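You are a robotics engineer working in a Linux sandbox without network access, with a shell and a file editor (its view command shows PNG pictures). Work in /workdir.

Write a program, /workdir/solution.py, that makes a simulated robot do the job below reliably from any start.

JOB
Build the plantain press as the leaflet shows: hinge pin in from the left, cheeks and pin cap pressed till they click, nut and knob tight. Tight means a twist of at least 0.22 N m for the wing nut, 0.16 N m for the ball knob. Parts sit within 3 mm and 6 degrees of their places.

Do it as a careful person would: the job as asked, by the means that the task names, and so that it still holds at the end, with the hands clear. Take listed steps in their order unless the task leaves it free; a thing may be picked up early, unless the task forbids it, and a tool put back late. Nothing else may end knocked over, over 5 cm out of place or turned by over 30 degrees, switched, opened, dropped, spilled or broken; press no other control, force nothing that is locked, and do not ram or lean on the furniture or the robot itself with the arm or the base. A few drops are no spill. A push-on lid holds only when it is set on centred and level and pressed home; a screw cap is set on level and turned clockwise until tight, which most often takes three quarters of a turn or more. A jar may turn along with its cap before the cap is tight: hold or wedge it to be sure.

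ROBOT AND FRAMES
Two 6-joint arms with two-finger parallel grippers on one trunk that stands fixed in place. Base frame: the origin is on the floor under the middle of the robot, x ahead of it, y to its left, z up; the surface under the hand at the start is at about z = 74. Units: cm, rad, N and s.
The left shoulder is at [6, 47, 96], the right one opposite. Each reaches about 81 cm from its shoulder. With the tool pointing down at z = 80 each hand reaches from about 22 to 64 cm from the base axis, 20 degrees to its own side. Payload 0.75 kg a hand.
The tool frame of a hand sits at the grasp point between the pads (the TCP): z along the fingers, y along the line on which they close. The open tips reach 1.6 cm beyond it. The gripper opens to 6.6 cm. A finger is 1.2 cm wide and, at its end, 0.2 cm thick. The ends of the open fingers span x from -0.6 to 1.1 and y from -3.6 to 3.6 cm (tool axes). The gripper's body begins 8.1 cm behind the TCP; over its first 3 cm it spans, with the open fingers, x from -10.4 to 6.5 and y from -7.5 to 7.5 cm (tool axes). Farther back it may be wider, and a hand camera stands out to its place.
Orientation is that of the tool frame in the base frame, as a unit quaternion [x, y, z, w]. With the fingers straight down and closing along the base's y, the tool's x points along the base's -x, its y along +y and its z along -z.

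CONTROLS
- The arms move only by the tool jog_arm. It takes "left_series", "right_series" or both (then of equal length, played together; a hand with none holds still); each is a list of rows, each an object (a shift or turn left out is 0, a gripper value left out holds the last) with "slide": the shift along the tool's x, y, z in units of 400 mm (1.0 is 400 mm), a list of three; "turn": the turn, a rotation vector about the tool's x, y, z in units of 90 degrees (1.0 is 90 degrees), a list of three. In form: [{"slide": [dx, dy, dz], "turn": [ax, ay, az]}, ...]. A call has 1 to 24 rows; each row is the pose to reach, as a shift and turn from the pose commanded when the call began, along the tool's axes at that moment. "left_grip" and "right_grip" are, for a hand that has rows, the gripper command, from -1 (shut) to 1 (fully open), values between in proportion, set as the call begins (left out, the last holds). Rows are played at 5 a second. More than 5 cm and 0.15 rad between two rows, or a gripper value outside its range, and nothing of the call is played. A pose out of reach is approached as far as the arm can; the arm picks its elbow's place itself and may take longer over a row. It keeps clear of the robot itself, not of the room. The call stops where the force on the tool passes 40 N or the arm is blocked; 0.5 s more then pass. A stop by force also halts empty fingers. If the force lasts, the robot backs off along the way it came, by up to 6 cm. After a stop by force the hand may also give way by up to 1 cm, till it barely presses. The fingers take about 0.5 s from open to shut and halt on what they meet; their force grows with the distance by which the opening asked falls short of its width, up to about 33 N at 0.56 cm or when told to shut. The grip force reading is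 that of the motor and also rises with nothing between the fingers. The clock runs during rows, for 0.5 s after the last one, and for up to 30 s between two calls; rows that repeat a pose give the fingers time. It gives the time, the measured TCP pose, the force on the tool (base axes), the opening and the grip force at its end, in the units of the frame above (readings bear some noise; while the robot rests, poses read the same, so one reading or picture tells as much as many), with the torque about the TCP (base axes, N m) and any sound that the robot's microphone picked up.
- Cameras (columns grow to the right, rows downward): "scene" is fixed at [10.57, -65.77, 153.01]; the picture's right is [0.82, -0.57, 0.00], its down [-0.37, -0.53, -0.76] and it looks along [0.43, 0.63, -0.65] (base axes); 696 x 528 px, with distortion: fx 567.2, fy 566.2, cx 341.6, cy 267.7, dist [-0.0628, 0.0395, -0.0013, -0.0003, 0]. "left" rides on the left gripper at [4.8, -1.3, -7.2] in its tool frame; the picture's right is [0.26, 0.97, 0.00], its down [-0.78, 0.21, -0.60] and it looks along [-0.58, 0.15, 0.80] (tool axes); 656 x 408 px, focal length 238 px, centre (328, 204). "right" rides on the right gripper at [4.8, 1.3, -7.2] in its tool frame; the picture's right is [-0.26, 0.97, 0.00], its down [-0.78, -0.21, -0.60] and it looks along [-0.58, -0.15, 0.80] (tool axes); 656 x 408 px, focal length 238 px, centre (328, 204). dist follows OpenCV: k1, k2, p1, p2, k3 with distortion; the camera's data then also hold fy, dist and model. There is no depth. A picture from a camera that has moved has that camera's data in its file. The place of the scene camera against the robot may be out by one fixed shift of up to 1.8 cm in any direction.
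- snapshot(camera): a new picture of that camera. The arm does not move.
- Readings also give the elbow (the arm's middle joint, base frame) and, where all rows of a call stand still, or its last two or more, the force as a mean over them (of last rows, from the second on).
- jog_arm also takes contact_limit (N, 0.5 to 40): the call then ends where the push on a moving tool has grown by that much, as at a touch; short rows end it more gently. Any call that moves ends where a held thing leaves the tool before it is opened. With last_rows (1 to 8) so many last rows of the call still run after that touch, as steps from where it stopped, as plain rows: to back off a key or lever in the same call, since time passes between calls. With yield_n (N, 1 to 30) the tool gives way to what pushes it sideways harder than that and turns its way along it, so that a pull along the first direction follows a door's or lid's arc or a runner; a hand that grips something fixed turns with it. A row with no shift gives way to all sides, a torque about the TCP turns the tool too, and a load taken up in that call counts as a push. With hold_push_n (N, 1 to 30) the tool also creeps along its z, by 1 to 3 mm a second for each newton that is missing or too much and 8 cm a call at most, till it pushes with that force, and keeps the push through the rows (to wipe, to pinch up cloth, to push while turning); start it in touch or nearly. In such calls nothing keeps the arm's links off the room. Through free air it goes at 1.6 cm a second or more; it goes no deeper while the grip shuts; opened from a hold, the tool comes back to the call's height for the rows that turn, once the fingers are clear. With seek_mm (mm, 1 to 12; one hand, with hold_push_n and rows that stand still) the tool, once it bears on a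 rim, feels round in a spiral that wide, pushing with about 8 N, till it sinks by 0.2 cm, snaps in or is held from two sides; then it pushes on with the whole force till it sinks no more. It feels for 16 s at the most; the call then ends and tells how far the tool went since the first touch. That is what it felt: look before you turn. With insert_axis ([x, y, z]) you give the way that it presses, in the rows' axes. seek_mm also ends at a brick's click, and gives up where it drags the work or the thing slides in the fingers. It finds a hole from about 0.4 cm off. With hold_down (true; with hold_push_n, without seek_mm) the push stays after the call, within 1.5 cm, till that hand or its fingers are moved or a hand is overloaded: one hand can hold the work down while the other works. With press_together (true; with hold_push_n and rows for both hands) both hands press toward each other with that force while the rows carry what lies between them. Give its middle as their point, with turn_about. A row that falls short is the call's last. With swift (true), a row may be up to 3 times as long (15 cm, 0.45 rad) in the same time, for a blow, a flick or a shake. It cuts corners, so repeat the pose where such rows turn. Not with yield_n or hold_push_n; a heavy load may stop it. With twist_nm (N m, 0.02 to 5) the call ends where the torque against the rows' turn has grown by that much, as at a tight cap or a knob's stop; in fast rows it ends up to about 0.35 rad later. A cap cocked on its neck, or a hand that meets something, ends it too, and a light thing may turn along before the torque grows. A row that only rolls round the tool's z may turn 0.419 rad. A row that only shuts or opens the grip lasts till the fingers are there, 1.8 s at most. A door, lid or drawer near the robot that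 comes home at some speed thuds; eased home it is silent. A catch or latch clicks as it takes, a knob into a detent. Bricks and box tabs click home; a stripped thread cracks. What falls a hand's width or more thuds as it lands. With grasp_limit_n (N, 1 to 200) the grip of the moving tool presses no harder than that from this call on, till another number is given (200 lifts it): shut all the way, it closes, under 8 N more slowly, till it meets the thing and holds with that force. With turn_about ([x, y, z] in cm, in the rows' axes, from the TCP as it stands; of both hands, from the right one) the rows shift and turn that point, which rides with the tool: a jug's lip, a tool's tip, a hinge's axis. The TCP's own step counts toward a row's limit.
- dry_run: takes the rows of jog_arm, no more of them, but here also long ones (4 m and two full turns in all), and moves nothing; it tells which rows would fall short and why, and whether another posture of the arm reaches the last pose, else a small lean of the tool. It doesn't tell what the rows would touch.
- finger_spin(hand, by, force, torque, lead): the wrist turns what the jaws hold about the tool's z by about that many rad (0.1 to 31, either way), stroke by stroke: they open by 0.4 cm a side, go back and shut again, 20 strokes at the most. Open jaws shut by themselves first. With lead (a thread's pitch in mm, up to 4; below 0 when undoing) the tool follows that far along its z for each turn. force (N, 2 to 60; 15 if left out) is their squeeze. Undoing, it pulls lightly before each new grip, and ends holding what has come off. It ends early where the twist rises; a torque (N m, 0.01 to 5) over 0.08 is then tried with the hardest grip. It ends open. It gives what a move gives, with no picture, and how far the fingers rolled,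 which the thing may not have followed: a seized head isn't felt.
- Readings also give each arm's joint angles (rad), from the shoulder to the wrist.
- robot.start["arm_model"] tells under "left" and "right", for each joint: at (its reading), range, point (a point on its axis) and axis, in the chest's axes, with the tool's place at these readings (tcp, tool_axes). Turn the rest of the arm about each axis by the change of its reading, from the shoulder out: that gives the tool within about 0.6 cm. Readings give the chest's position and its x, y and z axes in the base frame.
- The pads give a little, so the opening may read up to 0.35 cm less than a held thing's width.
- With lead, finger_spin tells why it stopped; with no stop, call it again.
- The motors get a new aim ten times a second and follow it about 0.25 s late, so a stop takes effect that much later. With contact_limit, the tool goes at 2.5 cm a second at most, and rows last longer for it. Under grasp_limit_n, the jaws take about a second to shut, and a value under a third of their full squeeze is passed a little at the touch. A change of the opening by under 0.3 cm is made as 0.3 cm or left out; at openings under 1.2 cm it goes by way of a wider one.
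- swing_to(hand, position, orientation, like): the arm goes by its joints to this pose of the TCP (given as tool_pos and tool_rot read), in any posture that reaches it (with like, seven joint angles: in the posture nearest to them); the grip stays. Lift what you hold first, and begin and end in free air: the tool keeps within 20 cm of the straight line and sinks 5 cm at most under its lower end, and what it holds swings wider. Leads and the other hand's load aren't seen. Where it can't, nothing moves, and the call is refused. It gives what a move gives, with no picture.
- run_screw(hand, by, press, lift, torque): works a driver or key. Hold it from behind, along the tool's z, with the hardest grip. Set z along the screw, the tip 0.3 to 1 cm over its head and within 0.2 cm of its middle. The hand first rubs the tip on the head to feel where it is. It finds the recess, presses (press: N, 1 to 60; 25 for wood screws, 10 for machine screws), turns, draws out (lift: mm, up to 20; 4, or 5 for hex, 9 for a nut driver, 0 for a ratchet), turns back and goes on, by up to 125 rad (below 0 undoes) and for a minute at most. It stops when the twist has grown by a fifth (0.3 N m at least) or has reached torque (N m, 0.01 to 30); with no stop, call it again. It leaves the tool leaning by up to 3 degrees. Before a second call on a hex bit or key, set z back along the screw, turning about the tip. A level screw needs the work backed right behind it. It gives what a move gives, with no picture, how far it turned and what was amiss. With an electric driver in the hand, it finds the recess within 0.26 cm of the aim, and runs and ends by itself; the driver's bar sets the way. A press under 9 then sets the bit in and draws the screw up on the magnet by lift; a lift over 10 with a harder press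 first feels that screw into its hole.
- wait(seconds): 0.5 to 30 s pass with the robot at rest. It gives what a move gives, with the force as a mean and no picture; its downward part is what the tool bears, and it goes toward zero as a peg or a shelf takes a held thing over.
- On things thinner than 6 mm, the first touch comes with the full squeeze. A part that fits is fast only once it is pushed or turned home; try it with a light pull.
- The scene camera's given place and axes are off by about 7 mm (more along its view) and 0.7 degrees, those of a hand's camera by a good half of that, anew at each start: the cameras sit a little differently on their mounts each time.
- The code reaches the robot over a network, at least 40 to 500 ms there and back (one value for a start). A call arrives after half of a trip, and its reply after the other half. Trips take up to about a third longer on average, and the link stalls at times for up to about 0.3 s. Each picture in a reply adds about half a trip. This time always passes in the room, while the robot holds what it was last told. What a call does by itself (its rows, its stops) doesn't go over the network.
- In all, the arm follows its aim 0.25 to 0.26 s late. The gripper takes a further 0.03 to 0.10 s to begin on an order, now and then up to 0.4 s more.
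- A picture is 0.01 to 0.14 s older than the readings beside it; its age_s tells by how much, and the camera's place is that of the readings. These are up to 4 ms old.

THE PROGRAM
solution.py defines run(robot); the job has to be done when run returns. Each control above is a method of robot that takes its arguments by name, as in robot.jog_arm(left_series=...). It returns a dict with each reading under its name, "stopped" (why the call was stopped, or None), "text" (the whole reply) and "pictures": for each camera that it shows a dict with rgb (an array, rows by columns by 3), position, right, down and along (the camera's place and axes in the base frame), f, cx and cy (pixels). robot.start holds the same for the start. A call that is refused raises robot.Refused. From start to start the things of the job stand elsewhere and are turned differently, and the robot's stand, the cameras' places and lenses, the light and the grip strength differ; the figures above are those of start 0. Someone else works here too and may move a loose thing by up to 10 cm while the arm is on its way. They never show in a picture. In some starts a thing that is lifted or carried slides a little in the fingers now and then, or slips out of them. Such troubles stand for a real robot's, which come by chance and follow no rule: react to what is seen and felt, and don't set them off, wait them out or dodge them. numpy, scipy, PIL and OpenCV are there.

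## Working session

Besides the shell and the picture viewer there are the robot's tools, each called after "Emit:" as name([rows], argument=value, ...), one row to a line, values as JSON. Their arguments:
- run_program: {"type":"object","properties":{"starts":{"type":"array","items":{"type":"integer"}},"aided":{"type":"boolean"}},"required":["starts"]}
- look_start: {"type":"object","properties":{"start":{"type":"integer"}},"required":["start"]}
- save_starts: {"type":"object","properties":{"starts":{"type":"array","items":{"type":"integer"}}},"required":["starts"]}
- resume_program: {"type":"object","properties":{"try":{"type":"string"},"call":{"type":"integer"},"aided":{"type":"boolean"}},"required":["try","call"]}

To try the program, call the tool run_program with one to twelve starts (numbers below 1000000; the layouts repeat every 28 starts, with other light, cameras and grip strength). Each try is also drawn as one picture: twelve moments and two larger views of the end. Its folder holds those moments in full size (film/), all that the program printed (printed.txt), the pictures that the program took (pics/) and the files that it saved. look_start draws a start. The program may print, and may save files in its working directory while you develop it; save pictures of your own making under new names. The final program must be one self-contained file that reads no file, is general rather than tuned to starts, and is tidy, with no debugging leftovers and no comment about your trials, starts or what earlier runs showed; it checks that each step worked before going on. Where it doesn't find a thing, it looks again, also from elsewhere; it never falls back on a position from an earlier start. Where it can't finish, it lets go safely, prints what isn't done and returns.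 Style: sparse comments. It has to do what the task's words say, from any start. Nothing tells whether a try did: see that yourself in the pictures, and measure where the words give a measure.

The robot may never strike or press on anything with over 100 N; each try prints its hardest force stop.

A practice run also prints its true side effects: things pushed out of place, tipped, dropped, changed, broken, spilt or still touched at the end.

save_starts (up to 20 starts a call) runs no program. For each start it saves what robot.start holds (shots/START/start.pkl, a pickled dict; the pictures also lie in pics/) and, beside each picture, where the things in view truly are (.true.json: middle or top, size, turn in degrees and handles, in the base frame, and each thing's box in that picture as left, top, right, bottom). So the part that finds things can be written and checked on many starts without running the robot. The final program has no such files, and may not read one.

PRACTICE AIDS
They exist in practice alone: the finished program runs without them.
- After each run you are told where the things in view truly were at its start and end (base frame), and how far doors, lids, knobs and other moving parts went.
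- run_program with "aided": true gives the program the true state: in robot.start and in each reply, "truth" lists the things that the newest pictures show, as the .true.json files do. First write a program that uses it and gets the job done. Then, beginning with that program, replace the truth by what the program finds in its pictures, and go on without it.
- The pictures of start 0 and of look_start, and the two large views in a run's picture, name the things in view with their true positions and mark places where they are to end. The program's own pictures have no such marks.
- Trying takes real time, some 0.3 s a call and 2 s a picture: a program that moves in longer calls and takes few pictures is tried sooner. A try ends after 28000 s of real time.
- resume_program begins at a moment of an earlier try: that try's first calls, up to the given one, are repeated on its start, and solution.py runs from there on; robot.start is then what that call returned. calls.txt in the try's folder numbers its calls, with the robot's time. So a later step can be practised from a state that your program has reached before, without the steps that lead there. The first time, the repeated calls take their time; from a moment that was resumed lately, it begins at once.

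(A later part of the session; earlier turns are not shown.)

```bash
cd /workdir && cat src/g_job.py | head -420
```

```text
def spins(axis, angles):
    return [turn(axis, a) for a in angles]


AS_IS, TWOFOLD, SQUARE, ROUND = (spins('z', range(0, 360, step)) for step in (360, 180, 90, 20))
SWIVELS = (0, 5, -5, 11, -11, 19, -19)
FOOT, PIN_END = (0, 0, 0), (0, -7.9, 0)
PITCH, SPIN_OPENING = 0.125, 5.6
LEVER_REST = shift(-10.2, 4.8, 2.45) @ turn('z', 90)
TORQUES = {'nut': 0.36, 'knob': 0.28}
ON_LEVER = ('lever', 'punch', 'washer', 'nut', 'knob')
# Part: hand, point to pinch, width there, heading of the hand, turns that leave it alike, the way it goes in,
# how far from its seat it is let go, and the rims on that way: how far from the seat each is met, and by which point.
Handling = namedtuple('Handling', 'side point width yaw turns way short rims')
HANDLING = {
    'right cheek': Handling('left', (0, 0, 5.0), 1.4, 0, TWOFOLD, DOWNWARD, 0.2, [(1.5, FOOT)]),
    'left cheek': Handling('left', (0, 0, 5.0), 1.4, 0, TWOFOLD, DOWNWARD, 0.2, [(1.5, FOOT)]),
    'cup': Handling('left', (0, 0, 1.5), 5.8, 0, ROUND, DOWNWARD, 0, [(0.6, FOOT)]),
    'stop': Handling('left', (0, 0, 2.9), 2.2, 0, ROUND, DOWNWARD, 0, [(1.3, FOOT)]),
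    'punch': Handling('left', (0, 0, 3.75), 1.2, 0, SQUARE, DOWNWARD, 0, [(1.4, FOOT)]),
    'lever': Handling('left', (-0.3, 0, 0.8), 3.6, 0, AS_IS, DOWNWARD, 0, [(4.3, FOOT), (3.0, (7.5, 0, 0)), (1.8, FOOT)]),
    'pin': Handling('left', (0, 0.8, -0.1), 1.8, -90, spins('y', range(-30, 31, 10)), (0, -1, 0), 0.3,
                    [(7.9, PIN_END), (6.4, FOOT), (2.7, FOOT)]),
    'cap': Handling('right', (0, -0.9, 0.17), 2.0, 90, spins('y', range(-30, 31, 10)), (0, 1, 0), 0.4, [(1.1, FOOT)]),
    'washer': Handling('right', (0, 0, 0.25), 2.7, 0, ROUND, DOWNWARD, 0.7, [(2.0, FOOT)]),
    'nut': Handling('right', (0, 0, 0.85), 1.7, 90, TWOFOLD, DOWNWARD, 0.9, [(1.5, FOOT)]),
    'knob': Handling('right', (0, 0, 2.75), 3.7, 0, ROUND, DOWNWARD, 0.9, [(1.6, FOOT)]),
}
# Where a part that has fallen over is pinched, if not at its usual point.
WAISTS = {'punch': (0, 0, 2.25), 'nut': (0, 0, 1.65), 'knob': (0, 0, 3.15)}
# Hand: the face on the hinge's axis that it pushes, and its heading, lean, opening and pushing point for that.
Pushing = namedtuple('Pushing', 'face yaw tilt width point')
PUSHING = {'left': Pushing((8.5, 4.5, 6.9), -90, 45, 0, np.array([-0.6, 0, 1.6])),
           'right': Pushing((8.5, -5.5, 7.0), 90, 20, 0.6, np.array([-0.85, 0, -0.4]))}
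# Where to try next when a part misses its hole: along the camera's line of sight, and across it.
MISSES = [(0, 0), (0, 0), (0.14, 0), (-0.14, 0), (0, 0.12), (0, -0.12), (0.28, 0), (-0.28, 0)]
VIEWPOINTS = [(50, 27, 100, 15, 5), (42, 14, 102, 10, 10), (54, 38, 100, 0, 10), (34, 24, 100, 30, -10)]


def fallen(pose):
    return pose[2, 2] < 0.75


def footprint_gap(place, others):
    base = np.c_[outline(box(24, 12, (0.5, 0.6), 'green'), 13)[:, :2], np.full(13 * 12, 0.5)]
    return distance(carry(flat(*place), base), others)


class Job(Scene):
    def park(self, arm):
        s = 1 if arm is self.left else -1
        self.travel(arm, hand(34, 38 * s, 98, -15 * s))

    def clear_way(self, arm):
        other = self.other(arm)
        if abs(other.pose[1, 3]) < 33 and not other.busy:
            self.park(other)

    def travel(self, arm, goal):
        if norm((goal - arm.pose)[:2, 3]) < 4 and angle(inv(goal) @ arm.pose) < 15:
            arm.move(goal)
        else:
            arm.move(*waypoints(arm, raised(arm, arm.pose), raised(arm, goal)), goal)

    def see(self, arm, holder, view=None, loose=()):
        pose = self.look(arm, holder, view, loose)
        if pose is None:
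            raise Trouble(f'the {holder} is not to be seen')
        return pose

    def hunt(self, arm, holder):
        s = 1 if arm is self.left else -1
        for x, y, z, yaw, tilt in VIEWPOINTS:
            self.travel(arm, hand(x, s * y, z, -s * yaw, tilt))
            if self.look(arm, holder) is not None:
                note(holder, self.state[self.slots(holder)])
                return
        raise Trouble(f'the {holder} is nowhere to be seen')

    def survey(self):
        for arm, s in ((self.right, -1), (self.left, 1)):
            arm.take_over()
            arm.move(hand(40, s * 30, 98, -s * 10, -5))
            self.calibrate(arm)
            arm.grip(FULL_OPENING, 1)
        self.hunt(self.right, 'lever board')
        self.park(self.right)
        self.hunt(self.left, 'press board')
        self.hunt(self.left, 'base')

    def next_drag(self, goal_x):
        """The next short shift of the base between the boards, toward where both hands reach it."""
        x, y, yaw = self.state[self.slots('base')]
        boards = sum((box(25, 24, (-9, 9), 'oak').at(self.pose(b)) for b in HOLDERS[1:]), Shape())
        dx = max(goal_x - x, -5.0)

        def cost(dy):
            gaps = [footprint_gap((x + s * dx, y + dy, yaw), boards) for s in (1, 1.7)]
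            return sum(max(2.0 - g, 0) ** 2 for g in gaps) + 0.5 * abs(y + dy - 6) + 0.1 * dy ** 2

        return np.array([dx, min(np.linspace(-0.4, 0.4, 9) * dx, key=cost), 0])

    def draw_base_near(self):
        """Hooks the shut fingers into the round recess and pulls."""
        arm, tip = self.left, np.array([0.6, 0, 1.55])

        def hook(place):
            lean = shift(*place) @ turn('x', -15)
            return within_reach(arm, [lean @ hand(0, 0, 0, 0, tilt) @ shift(*-tip) for tilt in range(-6, 42, 2)])

        def recess(height, x=0.0):
            return carry(base, [1, 0, height]) + [x, 0, 0]

        base = self.pose('base')
        goal_x = TRUNK_FRONT + 5.5 - carry(turn('z', heading(base)), SHAPES['base'].corners())[:, 0].min()
        arm.grip(0)
        self.travel(arm, pulled_in(arm, hook(recess(12))))
        for height in (5.5, 3.2, 1.3):
            base = self.see(arm, 'base')
            arm.move(hook(recess(height, -0.9)), pace=0.8, free=height > 3)
        for _ in range(30):
            base = self.see(arm, 'base')
            step = self.next_drag(goal_x)
            note('drag', dg(base)[[0, 1, 5]], step, carry(inv(base) @ arm.pose, tip))
            if step[0] > -1.0 or carry(inv(base) @ arm.pose, tip)[2] > 2.4:
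                break
            along = step / norm(step)
            free, wall, end = (arm.joints(hook(recess(1.35) + s), arm.q) for s in (0.6 * along, 1.5 * along, 1.7 * along + step))
            pull = along * min(17, 6.2 / norm(arm.forward(wall)[1][:3] @ (arm.leaning(wall, along) - arm.leaning(wall, 0 * along))))
            stroke = [(0, 0.4), (0, 0.8)] + [(s, 1) for s in np.linspace(0, 1, 15)] + [(1, 1), (1, 0.6), (0.9, 0.2)]
            arm.play([arm.leaning(free, 4 * DOWNWARD)] * 3
                     + [arm.leaning(wall + s * (end - wall), k * pull + DOWNWARD) for s, k in stroke])
            self.state[self.slots('base')[:2]] = (carry(arm.pose, tip) - 1.3 * along - base[:3, 0])[:2]
            self.unsure('base', 0.7, 2)
        arm.move(shift(x=0.6) @ arm.pose, shift(0.6, 0, 10) @ arm.pose, pace=1.5, free=False)
        if self.see(arm, 'base')[0, 3] > goal_x + 2:
            raise Trouble('the base has not come near')
        note('base', self.state[self.slots('base')])

    def seat_of(self, part):
        if part in HOSTS:
            host, point = HOSTS[part]
            return shift(*carry(self.sits[host][1], point))
        return shift(*PARTS[part][2])

    def off_seat(self, part):
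        """How far the part still has to go, and how far it is off that line."""
        miss = (self.seat_of(part) - inv(self.pose('base')) @ self.whereabouts(part))[:3, 3]
        return miss @ HANDLING[part].way, norm(np.cross(miss, HANDLING[part].way))

    def place_of(self, part):
        return self.pose('base') @ self.seat_of(part)

    def obstacles(self, part, near):
        solids = self.things([part]) + box((0, TRUNK_FRONT), 150, (TABLE, TABLE + 9), 'black')
        return Shape(s for s in solids.solids if (s[0] @ np.r_[near, 1]).max() < 18)

    def best_turn(self, arm, part, pose, grip, width, turns):
        """The strain and the turn of a round or square part with which the hand comes at it most easily."""
        points, obstacles = gripper(arm, width), self.obstacles(part, pose[:3, 3])
        return min(((strain(arm, pose @ T @ grip, points, obstacles), T) for T in turns), key=lambda t: t[0])

    def above_floor(self, pose, grip):
        """The grip, raised as far as the fingertips need to stay off what the part lies on."""
        tips = carry(pose @ grip, fingers(1, (0,)).corners())
        lift = self.floor(carry(pose @ grip, [PINCH])[:, :2])[0] + 0.05 - tips[:, 2].min()
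        return inv(pose) @ shift(z=max(lift, 0)) @ pose @ grip

    def plan_grip(self, arm, part, place):
        """The hand's pose on the part that suits both picking and placing, and the strain of picking it so."""
        how, pose, options = HANDLING[part], self.whereabouts(part), []
        for tilt in range(0 if how.way is DOWNWARD else 16, 45, 4):
            grip = self.above_floor(pose, grip_pose(how.point, how.yaw, tilt))
            first, T = self.best_turn(arm, part, pose, grip, min(how.width + 1.6, FULL_OPENING), how.turns)
            second, _ = self.best_turn(arm, part, place, grip, how.width + 0.8, ROUND if part == 'nut' else how.turns)
            options.append((first + second + (tilt / 30) ** 2, T @ grip, first, tilt, second))
        best = min(options, key=lambda t: t[0])
        note('grip', part, *best[2:])
        return best[1:3]

    def free_spot(self, *arms):
        """A place on the bare table that is handy for these arms."""
        def cost(point):
            gap = min(norm(np.maximum(abs(carry(inv(self.pose(h)), point)) - SHAPES[h].corners().max(0), 0)[:2]) for h in HOLDERS)
            return max(9 - gap, 0) ** 2 + 0.1 * abs(point[1]) + max(0.3 * (norm((point - a.points[1])[:2]) - 38) for a in arms) ** 2

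        return min((np.array([x, y, TABLE]) for x in range(28, 53, 2) for y in range(-44, 61, 2)), key=cost)

    def plan_rest(self, arm, part, spot, grip, width, tilt):
        """How to put a part down at a spot, as upright as the hand can turn it: the strain and the pose.
        Given the tilt at which it was taken, it may also be laid down as it lay, with a better heading."""
        how, options, obstacles = HANDLING[part], [], self.obstacles(part, spot)
        upright, points = np.degrees(np.arctan2(-grip[2, 0], -grip[2, 2])), gripper(arm, min(width + 1.6, FULL_OPENING))
        for lean in {np.clip(upright, -most, most) for most in range(36, 73, 6)} | {upright if tilt is None else tilt}:
            for yaw in range(0, 360, 20):
                rest = shift(*spot) @ laid_down(part, hand(0, 0, 0, yaw, lean) @ inv(grip))
                cost = 14 if lean == tilt != upright else 0.5 * abs(upright - lean)
                if fallen(rest) or how.way is not DOWNWARD:
                    cost += 2 * askew(getattr(self, how.side), spot, rest[:3, :3] @ ((0, 0, 1) if fallen(rest) else how.way))
                options.append((cost + strain(arm, rest @ grip, points, obstacles), rest))
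        return min(options, key=lambda t: t[0])

    def plan_turning(self, part, at_once):
        """For a part that lies awkwardly: the arm, grip, width and tilt with which it is best put right."""
        pose, owner, options = self.whereabouts(part), getattr(self, HANDLING[part].side), []
        spots = {arm: self.free_spot(arm, owner) for arm in (self.left, self.right)}
        point = carry(pose, (WAISTS.get(part) if fallen(pose) else None) or HANDLING[part].point)
        lying = abs(pose[2, 2]) < 0.7
        toward = np.degrees(np.angle(complex(*pose[:2, 2 if lying else 0])))
        for yaw in toward + np.arange(0, 360, 180 if lying else 90):
            width = np.ptp(carry(turn('z', -yaw) @ pose, SHAPES[part].corners())[:, 1])
            for tilt in range(-42, 50, 7) if width < 6.1 else ():
                grip = self.above_floor(pose, inv(pose) @ grip_pose(point, yaw, tilt) @ shift(z=0.3))
                for arm in spots:
                    cost = self.best_turn(arm, part, pose, grip, min(width + 1.6, FULL_OPENING), AS_IS)[0]
                    options.append((cost + 10 * (arm is not owner), arm, grip, width, tilt))
        best = np.inf, None
        for cost, arm, grip, width, tilt in sorted(options, key=lambda t: t[0]):
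            if cost < min(best[0], 70):
                plan = grip, width, None if at_once else tilt
                best = min(best, (cost + self.plan_rest(arm, part, spots[arm], *plan)[0], (arm, *plan)), key=lambda t: t[0])
        if best[1] is None:
            raise Lost(f'the {part} lies out of reach', part, pose)
        note('turning', part, best[0], best[1][0].side, dg(pose @ best[1][1]), *best[1][2:])
        return best[1]

    def find(self, arm, part, view=None, least=0.3):
        """Looks at the part where it last sat."""
        holder, seat = self.sits[part]
        view = view or self.snap(arm)
        riders = [p for p in self.load(holder) if p == part or part == 'lever' and p in ON_LEVER and part in self.home]
        under = self.look(arm, holder, view, riders)
        under = self.pose(holder) if under is None else under
        if part in self.home:
            near, far = spreads((0.06, 0.1, 0.01), (0.1, 0.1, 1.2)), spreads((0.15, 0.4, 0.01), (0.1, 0.1, 4))
        else:
            near, far = spreads((0.1, 0.1, 0.04), (0.4, 0.4, 1.5)), spreads(0.4, (3, 3, 6))
        pose, share = self.sight(arm, view, part, under @ seat, near)
        if share < 0.8:
            turns = spins('z', range(-90, 90, 20)) if (part, holder) == ('nut', 'base') else AS_IS
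            others = [self.sight(arm, view, part, under @ seat @ T, far, 20) for T in turns]
            pose, share = max([(pose, share)] + [(T, s - 0.12) for T, s in others], key=lambda t: t[1])
        note('find', part, share, dg(inv(under @ shift(*PARTS[part][2 if holder == 'base' else 1])) @ pose))
        if share < least:
            raise Lost(f'the {part} is not where it was', part, under @ seat)
        if share > 0.45:
            for p in riders:
                self.sits[p] = holder, inv(under) @ pose @ inv(seat) @ self.sits[p][1]
        return pose

    def overlook(self, arm, point, heights, aside=0, stray=Shape()):
        """A picture from the first of these heights that has room, with the point just short of the fingertips."""
        def pose(height, yaw, tilt):
            tool = hand(0, 0, TABLE + height, np.degrees(np.arctan2(outward[1], outward[0])) + yaw, tilt)
            camera = tool @ arm.mount
            ray = camera[:3, :3] @ [0, -0.33, 1]
            return shift(*(point - camera[:3, 3] - ray * (TABLE + 2 - camera[2, 3]) / ray[2])[:2]) @ tool

        outward, points, obstacles = point - arm.points[1], gripper(arm, arm.width), self.obstacles(None, point) + stray
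        poses = [pose(height, yaw, tilt) for height in heights for yaw in (aside, aside / 2, 0) for tilt in (0, 10, 20)]
        goal = next((T for T in poses if strain(arm, shift(z=-1) @ T, points, obstacles) < 5), pulled_in(arm, poses[-1]))
        self.clear_way(arm)
        self.travel(arm, goal)
        view = self.snap(arm)
        self.look(arm, self.nearest(point), view)
        return view

    def scan(self, part, point, heights, aside=0, stray=Shape()):
        arm = getattr(self, HANDLING[part].side)
        if norm((point - arm.points[1])[:2]) > 64:
            arm = min(self.left, self.right, key=lambda a: norm(point - a.points[1]))
        arm.grip(FULL_OPENING, 1)
        view = self.overlook(arm, point, heights, aside, stray)
        return Scan(view, arm.pose @ arm.mount, SHAPES[part], self.surroundings(arm), np.r_[point[:2], TABLE + 2])

    def locate(self, part):
        """Searches for a part that has been moved or has fallen, first round where it was last."""
        how, last, (board, place, _) = HANDLING[part], self.lost[part], PARTS[part]
        near = [middle(part, last) + (x, y, 0) for x, y in ((0, 0), (-8, 0), (8, 0), (0, -14), (0, 14))]
        far = [np.array([x, y, TABLE]) for x in (32, 48, 64) for y in (-32, -12, 8, 28, 48, 64)]
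        guesses = [self.pose(board) @ shift(*place), self.place_of(part) @ shift(*np.multiply(how.way, -how.short)), last]
        studied = [(0, shift())]
        for count, centre in enumerate(near + sorted(far, key=lambda p: norm(p - near[0]))):
            centre[0], enough = max(centre[0], TRUNK_FRONT + 6), max(0.32 - 0.03 * count, 0.17)
            for score, pose in self.spots([self.scan(part, centre, [19])], part, centre, 14, guesses)[:3]:
                point = middle(part, pose)
                note('spot', part, count, score, point)
                if score > enough > studied[0][0] and all(norm(middle(part, T) - point) > 2 for _, T in studied):
                    scans = [self.scan(part, point, (8, 11, 14, 18), aside, SHAPES[part].at(pose)) for aside in (50, -50)]
                    studied = best_first(studied + [self.study(scans, part, point, guesses)])
                    note('locate', part, count, studied[0][0], dg(studied[0][1]))
            score, pose = studied[0]
            if score > enough:
                holder = self.nearest(middle(part, pose))
                self.sits[part] = holder, inv(self.pose(holder)) @ pose
                del self.lost[part]
                return
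        raise Trouble(f'the {part} is nowhere to be seen')

    def check_hold(self, arm, view, swivels=SWIVELS):
        """Measures where the part sits in the fingers. The pads square it up, but it may slide or swivel between them."""
        gripped, fits = shift(*-PINCH) @ arm.gripped, []
        slip = untwist(shift(*-PINCH) @ arm.in_hand @ inv(gripped)) * [1, 0, 1, 0, 1, 0]
        for sunk, swivel in [(0, swivel) for swivel in swivels] + [(sunk, 0) for sunk in (0.3, 0.6, 0.9, 1.3, -0.3)]:
            if sunk and max(share for share, _ in fits) > 0.6:
                break
            held = shift(*sunk * arm.pose[2, :3] * [-1, 0, -1]) @ turn('y', swivel) @ twist(slip) @ gripped
            give = moved_spread(spreads((0.1, 0.06, 0.1), (1, 1.8, 1)), held)
            pose, share = self.sight(arm, view, arm.held, arm.pose @ shift(*PINCH) @ held, give, 10)
            fits.append((share - 0.05 * (swivel != 0) - 0.002 * abs(swivel) - 0.1 * (sunk != 0), pose))
            if fits[-1][0] > 0.92:
                break
        share, pose = max(fits, key=lambda t: t[0])
        note('hold', share, len(fits), arm.width, dg(shift(*-PINCH) @ inv(arm.pose) @ pose @ inv(gripped)))
        if share > 0.6:
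            arm.in_hand = inv(arm.pose) @ pose

    def take(self, arm, part, grip, width):
        """Grips a part and lifts it; a pin or cap that is part of the way in is drawn out first."""
        how, pose, opening = HANDLING[part], self.whereabouts(part), min(width + 1.6, FULL_OPENING)
        top = carry(pose, SHAPES[part].corners())[:, 2].max() - carry(pose @ grip, PINCH)[2] + 1.0
        self.left.heard = self.right.heard = ''
        self.clear_way(arm)
        arm.grip(opening, 1)
        self.travel(arm, pulled_in(arm, shift(z=top + 4) @ pose @ grip))
        arm.move(pulled_in(arm, shift(z=top + 0.4) @ self.find(arm, part) @ grip), pace=1.2)
        pose = self.find(arm, part)
        arm.move(pulled_in(arm, shift(z=top) @ pose @ grip), pose @ grip, pace=0.8)
        arm.settle(pose @ grip, PINCH, DOWNWARD, 0.09)
        note('at grip', dg(inv(pose @ grip) @ arm.pose))
        arm.grip(0, 5)
        note('width', arm.width)
        if abs(arm.width - width + 0.1) > 0.45:
            arm.grip(opening)
            raise Lost(f'the fingers have missed the {part}', part, pose)
        to_go, aside = self.off_seat(part)
        arm.held, arm.in_hand, arm.gripped = part, inv(arm.pose) @ pose, inv(grip)
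        del self.sits[part]
        if how.way is not DOWNWARD and aside < 1 and 0 < to_go < how.rims[0][0]:
            arm.move(shift(*self.pose('base')[:3, :3] @ how.way * (to_go - how.rims[0][0] - 1)) @ arm.pose, pace=0.5, free=False)
        arm.move(shift(z=1.0) @ arm.pose, shift(z=2.5) @ arm.pose, pulled_in(arm, shift(z=6) @ arm.pose), pace=0.7, free=False)
        self.check_hold(arm, self.snap(arm))

    def put_down(self, arm, tilt=None):
        """Sets the held part on the table. It may roll or tip there, so it counts as lost."""
        part = arm.held
        spot = self.free_spot(arm, getattr(self, HANDLING[part].side))
        cost, rest = self.plan_rest(arm, part, spot, inv(arm.in_hand), arm.width, tilt)
        note('rest', part, cost, dg(rest), dg(rest @ inv(arm.in_hand)))
        self.clear_way(arm)
        self.travel(arm, pulled_in(arm, shift(z=4) @ rest @ inv(arm.in_hand)))
        view = self.snap(arm)
        self.check_hold(arm, view)
        self.look(arm, self.nearest(rest[:3, 3]), view)
        goal = rest @ inv(arm.in_hand)
        arm.move(shift(z=1) @ goal, pace=0.8)
        arm.settle(shift(z=0.6) @ goal, PINCH, DOWNWARD, 0.3)
        arm.move(shift(z=-0.3) @ goal, pace=0.25, free=False)
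        note('put', dg(inv(rest) @ arm.pose @ arm.in_hand), arm.force)
        arm.held, self.lost[part] = None, rest
        arm.grip(min(arm.width + 2.5, FULL_OPENING))
        arm.move(pulled_in(arm, shift(z=7) @ arm.pose), pace=1.0)

    def prepare(self, arm, part, place):
        """The grip with which a part can be brought to a place; if it lies awkwardly, it is put right first."""
        for attempt in range(5):
            if not fallen(self.whereabouts(part)):
                grip, cost = self.plan_grip(arm, part, place)
                if cost < 25 + 15 * attempt:
                    return grip, HANDLING[part].width
            helper, grip, width, tilt = self.plan_turning(part, attempt > 0)
            self.take(helper, part, grip, width)
            self.put_down(helper, tilt)
            self.locate(part)
        raise Trouble(f'the {part} does not lie so that it can be taken')

    def aim_part(self, arm, turned, afresh=False, entered=False):
        """Looks at the held part and the base; returns the tool's pose that puts the part in its seat."""
        view = self.snap(arm)
        self.check_hold(arm, view, (0,) if entered else SWIVELS)
        if arm.held == 'knob' or afresh and arm.held in HOSTS:
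            self.find(arm, HOSTS[arm.held][0], view, 0)
        return self.see(arm, 'base', view) @ self.seat_of(arm.held) @ turned @ inv(arm.in_hand)

    def lay_lever(self, arm):
        """Lays the lever across the base, where both hands reach it."""
        self.travel(arm, pulled_in(arm, shift(z=9) @ self.pose('base') @ LEVER_REST @ inv(arm.in_hand)))
        for height in (4.5, 1.0, -0.1):
            view = self.snap(arm)
            self.check_hold(arm, view)
            self.look(arm, 'base', view)
            arm.move(shift(z=height) @ self.pose('base') @ LEVER_REST @ inv(arm.in_hand), pace=0.7, free=height > 0)
        self.let_go(arm)

    def insert(self, arm, part):
        """Carries the held part over and feeds it in. If that fails, it is drawn back the way it came."""
        how = HANDLING[part]
        _, turned = self.best_turn(arm, part, self.place_of(part), inv(arm.in_hand), how.width + 0.8,
                                   ROUND if part == 'nut' else how.turns)
        way = self.pose('base')[:3, :3] @ how.way
        outside = shift(*-(how.rims[0][0] + 1.5) * way)
        self.travel(arm, pulled_in(arm, shift(z=2) @ shift(*-way) @ outside @ self.place_of(part) @ turned @ inv(arm.in_hand)))
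        arm.move(outside @ self.aim_part(arm, turned, afresh=True), pace=0.8)
        start = arm.pose
        try:
            goal = self.aim_part(arm, turned, afresh=True)
            for k, (rim, point) in enumerate(how.rims):
                goal = self.pass_rim(arm, goal, turned, rim, point, k > 0)
            arm.move(shift(*(0.1 - how.short) * way) @ goal, pace=0.3, free=False)
            self.aim_part(arm, turned, entered=True)
            note('down', err(arm, self.place_of(part) @ turned @ inv(arm.in_hand), point), arm.force)
        except Trouble:
            arm.move(shift(*((start - arm.pose)[:3, 3] @ way) * way) @ arm.pose, pace=0.5, free=False)
            raise

    def pass_rim(self, arm, goal, turned, rim, point, inside):
        """Gets a point of the held part past the mouth of a hole, rim short of the seat. Returns the goal as last seen."""
        def short(distance):
```

```bash
cd /workdir && sed -n 420,740p src/g_job.py
```

```text
        def short(distance):
            return shift(*aside - distance * way) @ goal

        def tip():
            return carry(arm.in_hand, point)

        def to_go():
            return (carry(goal, tip()) - carry(arm.pose, tip())) @ way

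        how = HANDLING[arm.held]
        way, upright = self.pose('base')[:3, :3] @ how.way, how.way is DOWNWARD
        for attempt, miss in enumerate(MISSES):
            depth = np.cross(way, np.cross((arm.pose @ arm.mount)[:3, 2], way))
            aside = (miss[0] * depth + miss[1] * np.cross(way, depth)) / norm(depth)
            # Downward, the shoulder alone makes the last move, for joints that stick don't keep in step.
            slant = arm.swings(tip())[:, 1] if upright else way
            stroke, slant = np.eye(6)[1] / (slant @ way), slant / (slant @ way)
            arm.move(shift(*-0.25 * slant) @ short(rim + 0.05), pace=0.4, free=not (inside or attempt))
            goal = self.aim_part(arm, turned, entered=inside)
            arm.settle(shift(*-0.25 * slant) @ short(rim), tip(), slant, 0.05 if upright else 0.08)
            note('over', rim, err(arm, goal, point))
            if upright:
                arm.creep(stroke * (to_go() - rim + 0.45))
            else:
                arm.move(short(rim - 0.5), pace=0.2, free=False)
            goal = self.aim_part(arm, turned, entered=inside)
            note('probe', err(arm, goal, point), arm.force)
            if to_go() > rim - 0.17:
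                arm.stir(tip(), carry(short(0), tip()), way, 2 + inside, 0.3)
                goal = self.aim_part(arm, turned, entered=inside)
                note('stir', err(arm, goal, point), arm.force)
            if to_go() < rim - 0.17:
                return shift(*aside) @ goal
            arm.move(shift(*-0.5 * way) @ arm.pose, pace=0.4, free=False)
            goal = self.aim_part(arm, turned, entered=inside)
        raise Trouble(f'the {arm.held} does not go in')

    def let_go(self, arm):
        part, pose = arm.held, arm.pose @ arm.in_hand
        arm.held, self.sits[part] = None, ('base', inv(self.pose('base')) @ pose)
        arm.grip(min(arm.width + 1.0, FULL_OPENING))
        if part == 'washer':
            self.sits[part] = 'base', self.seat_of(part)
        clear = carry(pose, SHAPES[part].corners())[:, 2].max() - carry(arm.pose, FINGERTIP)[2]
        arm.move(pulled_in(arm, shift(z=clear + 1.5) @ arm.pose), pace=0.8)
        self.find(arm, part)

    def seated(self, part):
        """Notes that a part is home; the punch and the lever have some play there."""
        seat, sits = self.seat_of(part), self.sits[part][1]
        if part in ON_LEVER:
            seat = shift(*sits[:2, 3], seat[2, 3]) @ turn('z', heading(sits))
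        self.sits[part] = 'base', seat
        self.home.add(part)

    def in_place(self, part):
        if part not in self.sits or fallen(self.sits[part][1]):
            return False
        to_go, aside = self.off_seat(part)
        return abs(to_go) < HANDLING[part].short + 0.45 and aside < 0.45

    def clicked(self):
        return 'snap' in self.left.heard + self.right.heard

    def mount(self, part):
        arm = getattr(self, HANDLING[part].side)
        if part == 'lever' and part in self.load('lever board'):
            self.overlook(self.right, self.pose('base')[:3, 3], [16])
            self.take(self.right, part, *self.prepare(self.right, part, self.pose('base') @ LEVER_REST))
        if self.right.held == 'lever':
            self.lay_lever(self.right)
        hold = None if arm.held else self.prepare(arm, part, self.place_of(part))
        if part == 'cap' and not self.left.busy:
            self.touch(self.left)
            self.seated('pin')
        if hold:
            self.take(arm, part, *hold)
        checkpoint(self, 'got ' + part)
        self.insert(arm, part)
        for force in (8, 12, 16):
            if part == 'cap' and not self.clicked():
                self.squeeze(force)
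        self.let_go(arm)
        if not self.in_place(part):
            raise Trouble(f'the {part} is not in its place')

    def press_cheek(self, part):
        arm = self.left
        arm.grip(0)
        top = self.see(arm, 'base') @ self.seat_of(part) @ shift(z=8.0)
        top = within_reach(arm, [top @ hand(0, 0, 0, 0, tilt) @ shift(*-FINGERTIP) for tilt in range(0, 40, 2)])
        arm.move(shift(z=0.5) @ top, pace=0.5)
        arm.settle(shift(z=0.5) @ top, FINGERTIP, DOWNWARD, 0.1)
        arm.move(top, pace=0.2, free=False)
        q = arm.q
        for force in range(16, 70, 8):
            if self.clicked() or arm.play([arm.leaning(q, k * force * DOWNWARD) for k in (0.8, 0.9, 1, 1)]):
                break
            note('press', force, arm.force, dg(inv(top) @ arm.pose))
        arm.move(shift(z=2) @ top, pace=1.0)
        if not self.clicked():
            raise Trouble(f'the {part} has not clicked')

    def off_hinge(self, arm):
        """Where the hand's pushing point is, from the middle of the face that it is to push."""
        how = PUSHING[arm.side]
        return carry(inv(self.pose('base')) @ arm.pose, how.point) - how.face

    def touch(self, arm):
        """Lays the fingers against the pin's head or the cap."""
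        def pose(distance):
            bearing = turn('z', how.yaw) @ hand(-distance, 0, 0, 0, how.tilt) @ shift(*-how.point)
            return base @ shift(*how.face) @ turn('y', -lean) @ bearing

        how, base = PUSHING[arm.side], self.pose('base')
        way = base[:3, :3] @ turn('z', how.yaw)[:3, 0]
        for lean in range(0, 40, 5):
            if arm.stretch(pose(0)) < REACH - 2:
                break
        arm.grip(how.width)
        self.travel(arm, pulled_in(arm, shift(z=4) @ pose(2.0)))
        arm.move(pose(1.4), pace=1.0)
        base = self.see(arm, 'base')
        arm.settle(pose(0.8), how.point, way, 0.1)
        arm.move(pose(0), pace=0.25, free=False)
        arm.play([arm.leaning(arm.q, force * way) for force in (2, 4, 5, 5, 3, 2)])
        arm.busy = True
        self.see(arm, 'base')
        note('touch', arm.side, arm.force, self.off_hinge(arm))

    def back_off(self, arm):
        if arm.busy:
            away = np.sign(PUSHING[arm.side].face[1]) * self.pose('base')[:3, 1]
            arm.busy = False
            arm.move(shift(*1.8 * away) @ arm.pose, shift(*2.2 * away) @ shift(z=4) @ arm.pose, pace=1.0, free=False)

    def squeeze(self, force):
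        """The hands push toward each other along the hinge, for a moment."""
        way = self.pose('base')[:3, 1]
        pulse = np.maximum(force - np.array([30, 20, 10, 0, 0, 10, 20, 30, 40]), 2)
        poses = {arm: [arm.forward(arm.leaning(arm.q, f * s * way))[0] for f in pulse]
                 for arm, s in ((self.left, -1), (self.right, 1))}
        reply = self.robot.jog_arm(**{arm.side + '_series': arm.rows(rows) for arm, rows in poses.items()})
        for arm, rows in poses.items():
            arm.after(reply, rows[-1])
        note('squeeze', force, self.off_hinge(self.left), self.off_hinge(self.right))

    def press_cap(self):
        """One hand bears on the pin's head, the other on the cap."""
        for force in (18, 22, 25, 28, 31, 34, 36, 36):
            if self.clicked():
                break
            for arm in (self.left, self.right):
                if not arm.busy or norm(self.off_hinge(arm)) > 0.6:
                    self.back_off(arm)
                    self.touch(arm)
            self.squeeze(force)
        self.back_off(self.right)
        self.back_off(self.left)
        if not self.clicked():
            raise Trouble('the cap has not clicked')

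    def screw_down(self, part, torque):
        """Spins a part that sits on its stud, half a turn to each grip, and tightens it to this torque."""
        arm, how = self.left, HANDLING[part]
        self.clear_way(arm)
        grip = shift(z=how.point[2] - 0.1) @ hand(0, 0, 0, how.yaw) @ shift(z=-PINCH[2])
        pose = self.pose('base') @ self.sits[part][1]
        grip = self.best_turn(arm, part, pose, grip, SPIN_OPENING, how.turns)[1] @ grip
        arm.grip(SPIN_OPENING, 1)
        self.travel(arm, shift(z=8) @ pose @ grip)
        for height in (3.5, 0):
            pose, sits = self.find(arm, part), self.sits[part][1]
            above = max((sits - self.seat_of(part))[2, 3], 0)
            seat = pose @ inv(sits) @ shift(*sits[:3, 3] + above * DOWNWARD) @ turn('z', heading(sits))
            arm.move(shift(z=above + height) @ seat @ grip, pace=0.8)
        arm.settle(shift(z=above) @ seat @ grip, (0, 0, PINCH[2]), DOWNWARD, 0.09)
        note('above', above, dg(inv(seat @ grip) @ arm.pose))
        lowest = arm.joints(seat @ grip, arm.q)
        rise = arm.joints(shift(z=1) @ seat @ grip, lowest) - lowest
        lead, turned, drags, step, excess = 0.6 * np.eye(6)[1] * arm.slack[1, 1], 0, [0.1], 60, 0

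        def roll(degrees, wait, **options):
            wanted = lowest + rise * max(above - PITCH * turned / 360, 0)
            arm.roll(np.r_[(wanted + arm.slack[:, 0] + lead)[:5], arm.q[5]], degrees, wait, **options)
            return wanted - arm.q

        arm.grip(0)
        while turned < 360 * (above / PITCH + 3) and excess < torque:
            if arm.q[5] < (-1.4 if step == 60 else -2.6):
                lead = np.clip(lead + 0.6 * roll(-180, 2, **arm.opening(SPIN_OPENING)), -arm.slack[:, 1], arm.slack[:, 1])
                note('back', turned, (arm.pose - seat @ grip)[2, 3] - max(above - PITCH * turned / 360, 0), carry(inv(seat) @ arm.pose, (0, 0, 1.2))[:2], np.array(drags[-3:]))
                roll(0, 3, **arm.opening(0))
            before = arm.q[5]
            roll(step, 1, twist_nm=0.15)
            turned += np.degrees(before - arm.q[5])
            excess = arm.moment[2] - np.median(drags)
            if excess > 0.1:
                note('tighten', turned, step, arm.moment[2], excess, arm.width, np.degrees(arm.q[5]))
                step = np.clip(70 * (torque - excess), 5, 15)
            else:
                step = min(2 * step, 60)
                drags.append(arm.moment[2])
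        checkpoint(self, 'spun ' + part)
        arm.play([arm.q + arm.slack[:, 0]] * 2)
        self.sits[part] = 'base', self.seat_of(part) @ turn('z', heading(inv(self.pose('base')) @ arm.pose @ inv(grip)))
        arm.grip(SPIN_OPENING)
        arm.move(shift(z=4.5) @ arm.pose, pace=1.2)
        self.find_lever()
        self.find(arm, part)
        if excess < torque or (self.sits[part][1] - self.seat_of(part))[2, 3] > 0.25:
            raise Trouble(f'the {part} is not tight')

    def find_lever(self):
        """Looks along the lever from over its free end; returns how far that end is off the middle."""
        arm = self.left
        self.travel(arm, self.pose('base') @ hand(-9, 0, 19, 0, 0))
        self.find(arm, 'lever')
        return (self.seat_of('knob') - shift(*PARTS['knob'][2]))[1, 3]

    def straighten_lever(self):
        """Tightening swings the lever aside within its play; fingers that shut about the knob's place bring it back."""
        arm = self.left
        grip = shift(*PARTS['knob'][2]) @ hand(0, 0, 2.7) @ shift(*-PINCH)
        arm.grip(FULL_OPENING, 1)
        for _ in range(4):
            aside = self.find_lever()
            note('aside', aside)
            if abs(aside) < 0.15:
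                return
            arm.move(shift(z=3) @ self.pose('base') @ grip, pace=1.2)
            goal = self.see(arm, 'base', None, ON_LEVER) @ grip
            arm.move(goal, pace=0.8)
            arm.settle(goal, PINCH, DOWNWARD, 0.05)
            arm.grip(3.4, 5)
            arm.grip(FULL_OPENING)
            arm.move(shift(z=4) @ goal, pace=1.2)
            back = shift(8.5) @ turn('z', np.degrees(aside / 19.3)) @ shift(-8.5)
            self.sits.update({part: ('base', back @ self.sits[part][1]) for part in ON_LEVER})
        raise Trouble('the lever stays askew')

    def fit(self, part):
        for stray in list(self.lost):
            self.locate(stray)
        if not self.in_place(part):
            self.mount(part)
            checkpoint(self, 'in ' + part)
        if 'cheek' in part:
            self.press_cheek(part)
        elif part == 'cap':
            self.press_cap()
        elif part in TORQUES:
            self.screw_down(part, TORQUES[part])
        if part != 'pin':
            self.seated(part)

    def withdraw(self):
        for arm in (self.right, self.left):
            self.back_off(arm)
            self.park(arm)

    def empty_hands(self):
        for arm in (self.left, self.right):
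            if arm.held == 'lever':
                self.lay_lever(arm)
            elif arm.held:
                self.put_down(arm)
        self.withdraw()

    def regroup(self, regrip):
        """After a mishap, both hands draw back and look afresh."""
        for arm in (self.left, self.right):
            arm.take_over()
        self.withdraw()
        if regrip:
            self.empty_hands()
        if 'base' in self.found and not self.lost and not self.left.held:
            self.left.grip(FULL_OPENING, 1)
            self.hunt(self.left, 'base')

    def persist(self, step, part=None):
        for attempt in range(6):
            try:
                if attempt:
                    self.regroup(attempt % 2 == 0)
                step(*[part] if part else [])
                return True
            except (Trouble, ValueError, self.robot.Refused) as trouble:
                print(f'Trouble: {trouble}')
                if isinstance(trouble, Lost) and trouble.part not in self.home:
                    self.sits.pop(trouble.part, None)
                    self.lost[trouble.part] = trouble.pose
                note('TROUBLE' if isinstance(trouble, Trouble) else traceback.format_exc(), trouble)
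                checkpoint(self, f'trouble {part} {attempt}')
        return False

    def steps(self):
        return ([('finding the things', self.survey, None), ('drawing the base near', self.draw_base_near, None)]
                + [(part, self.fit, part) for part in PARTS]
                + [('straightening the lever', self.straighten_lever, None), ('clearing the hands', self.withdraw, None)])


def run(robot):
    job = Job(robot)
    steps = job.steps()
    while steps and job.persist(*steps[0][1:]):
        steps.pop(0)
    if steps:
        job.persist(job.empty_hands)
        print('Not done:', ', '.join(name for name, _, _ in steps))
    else:
        print('The press is built.')
```

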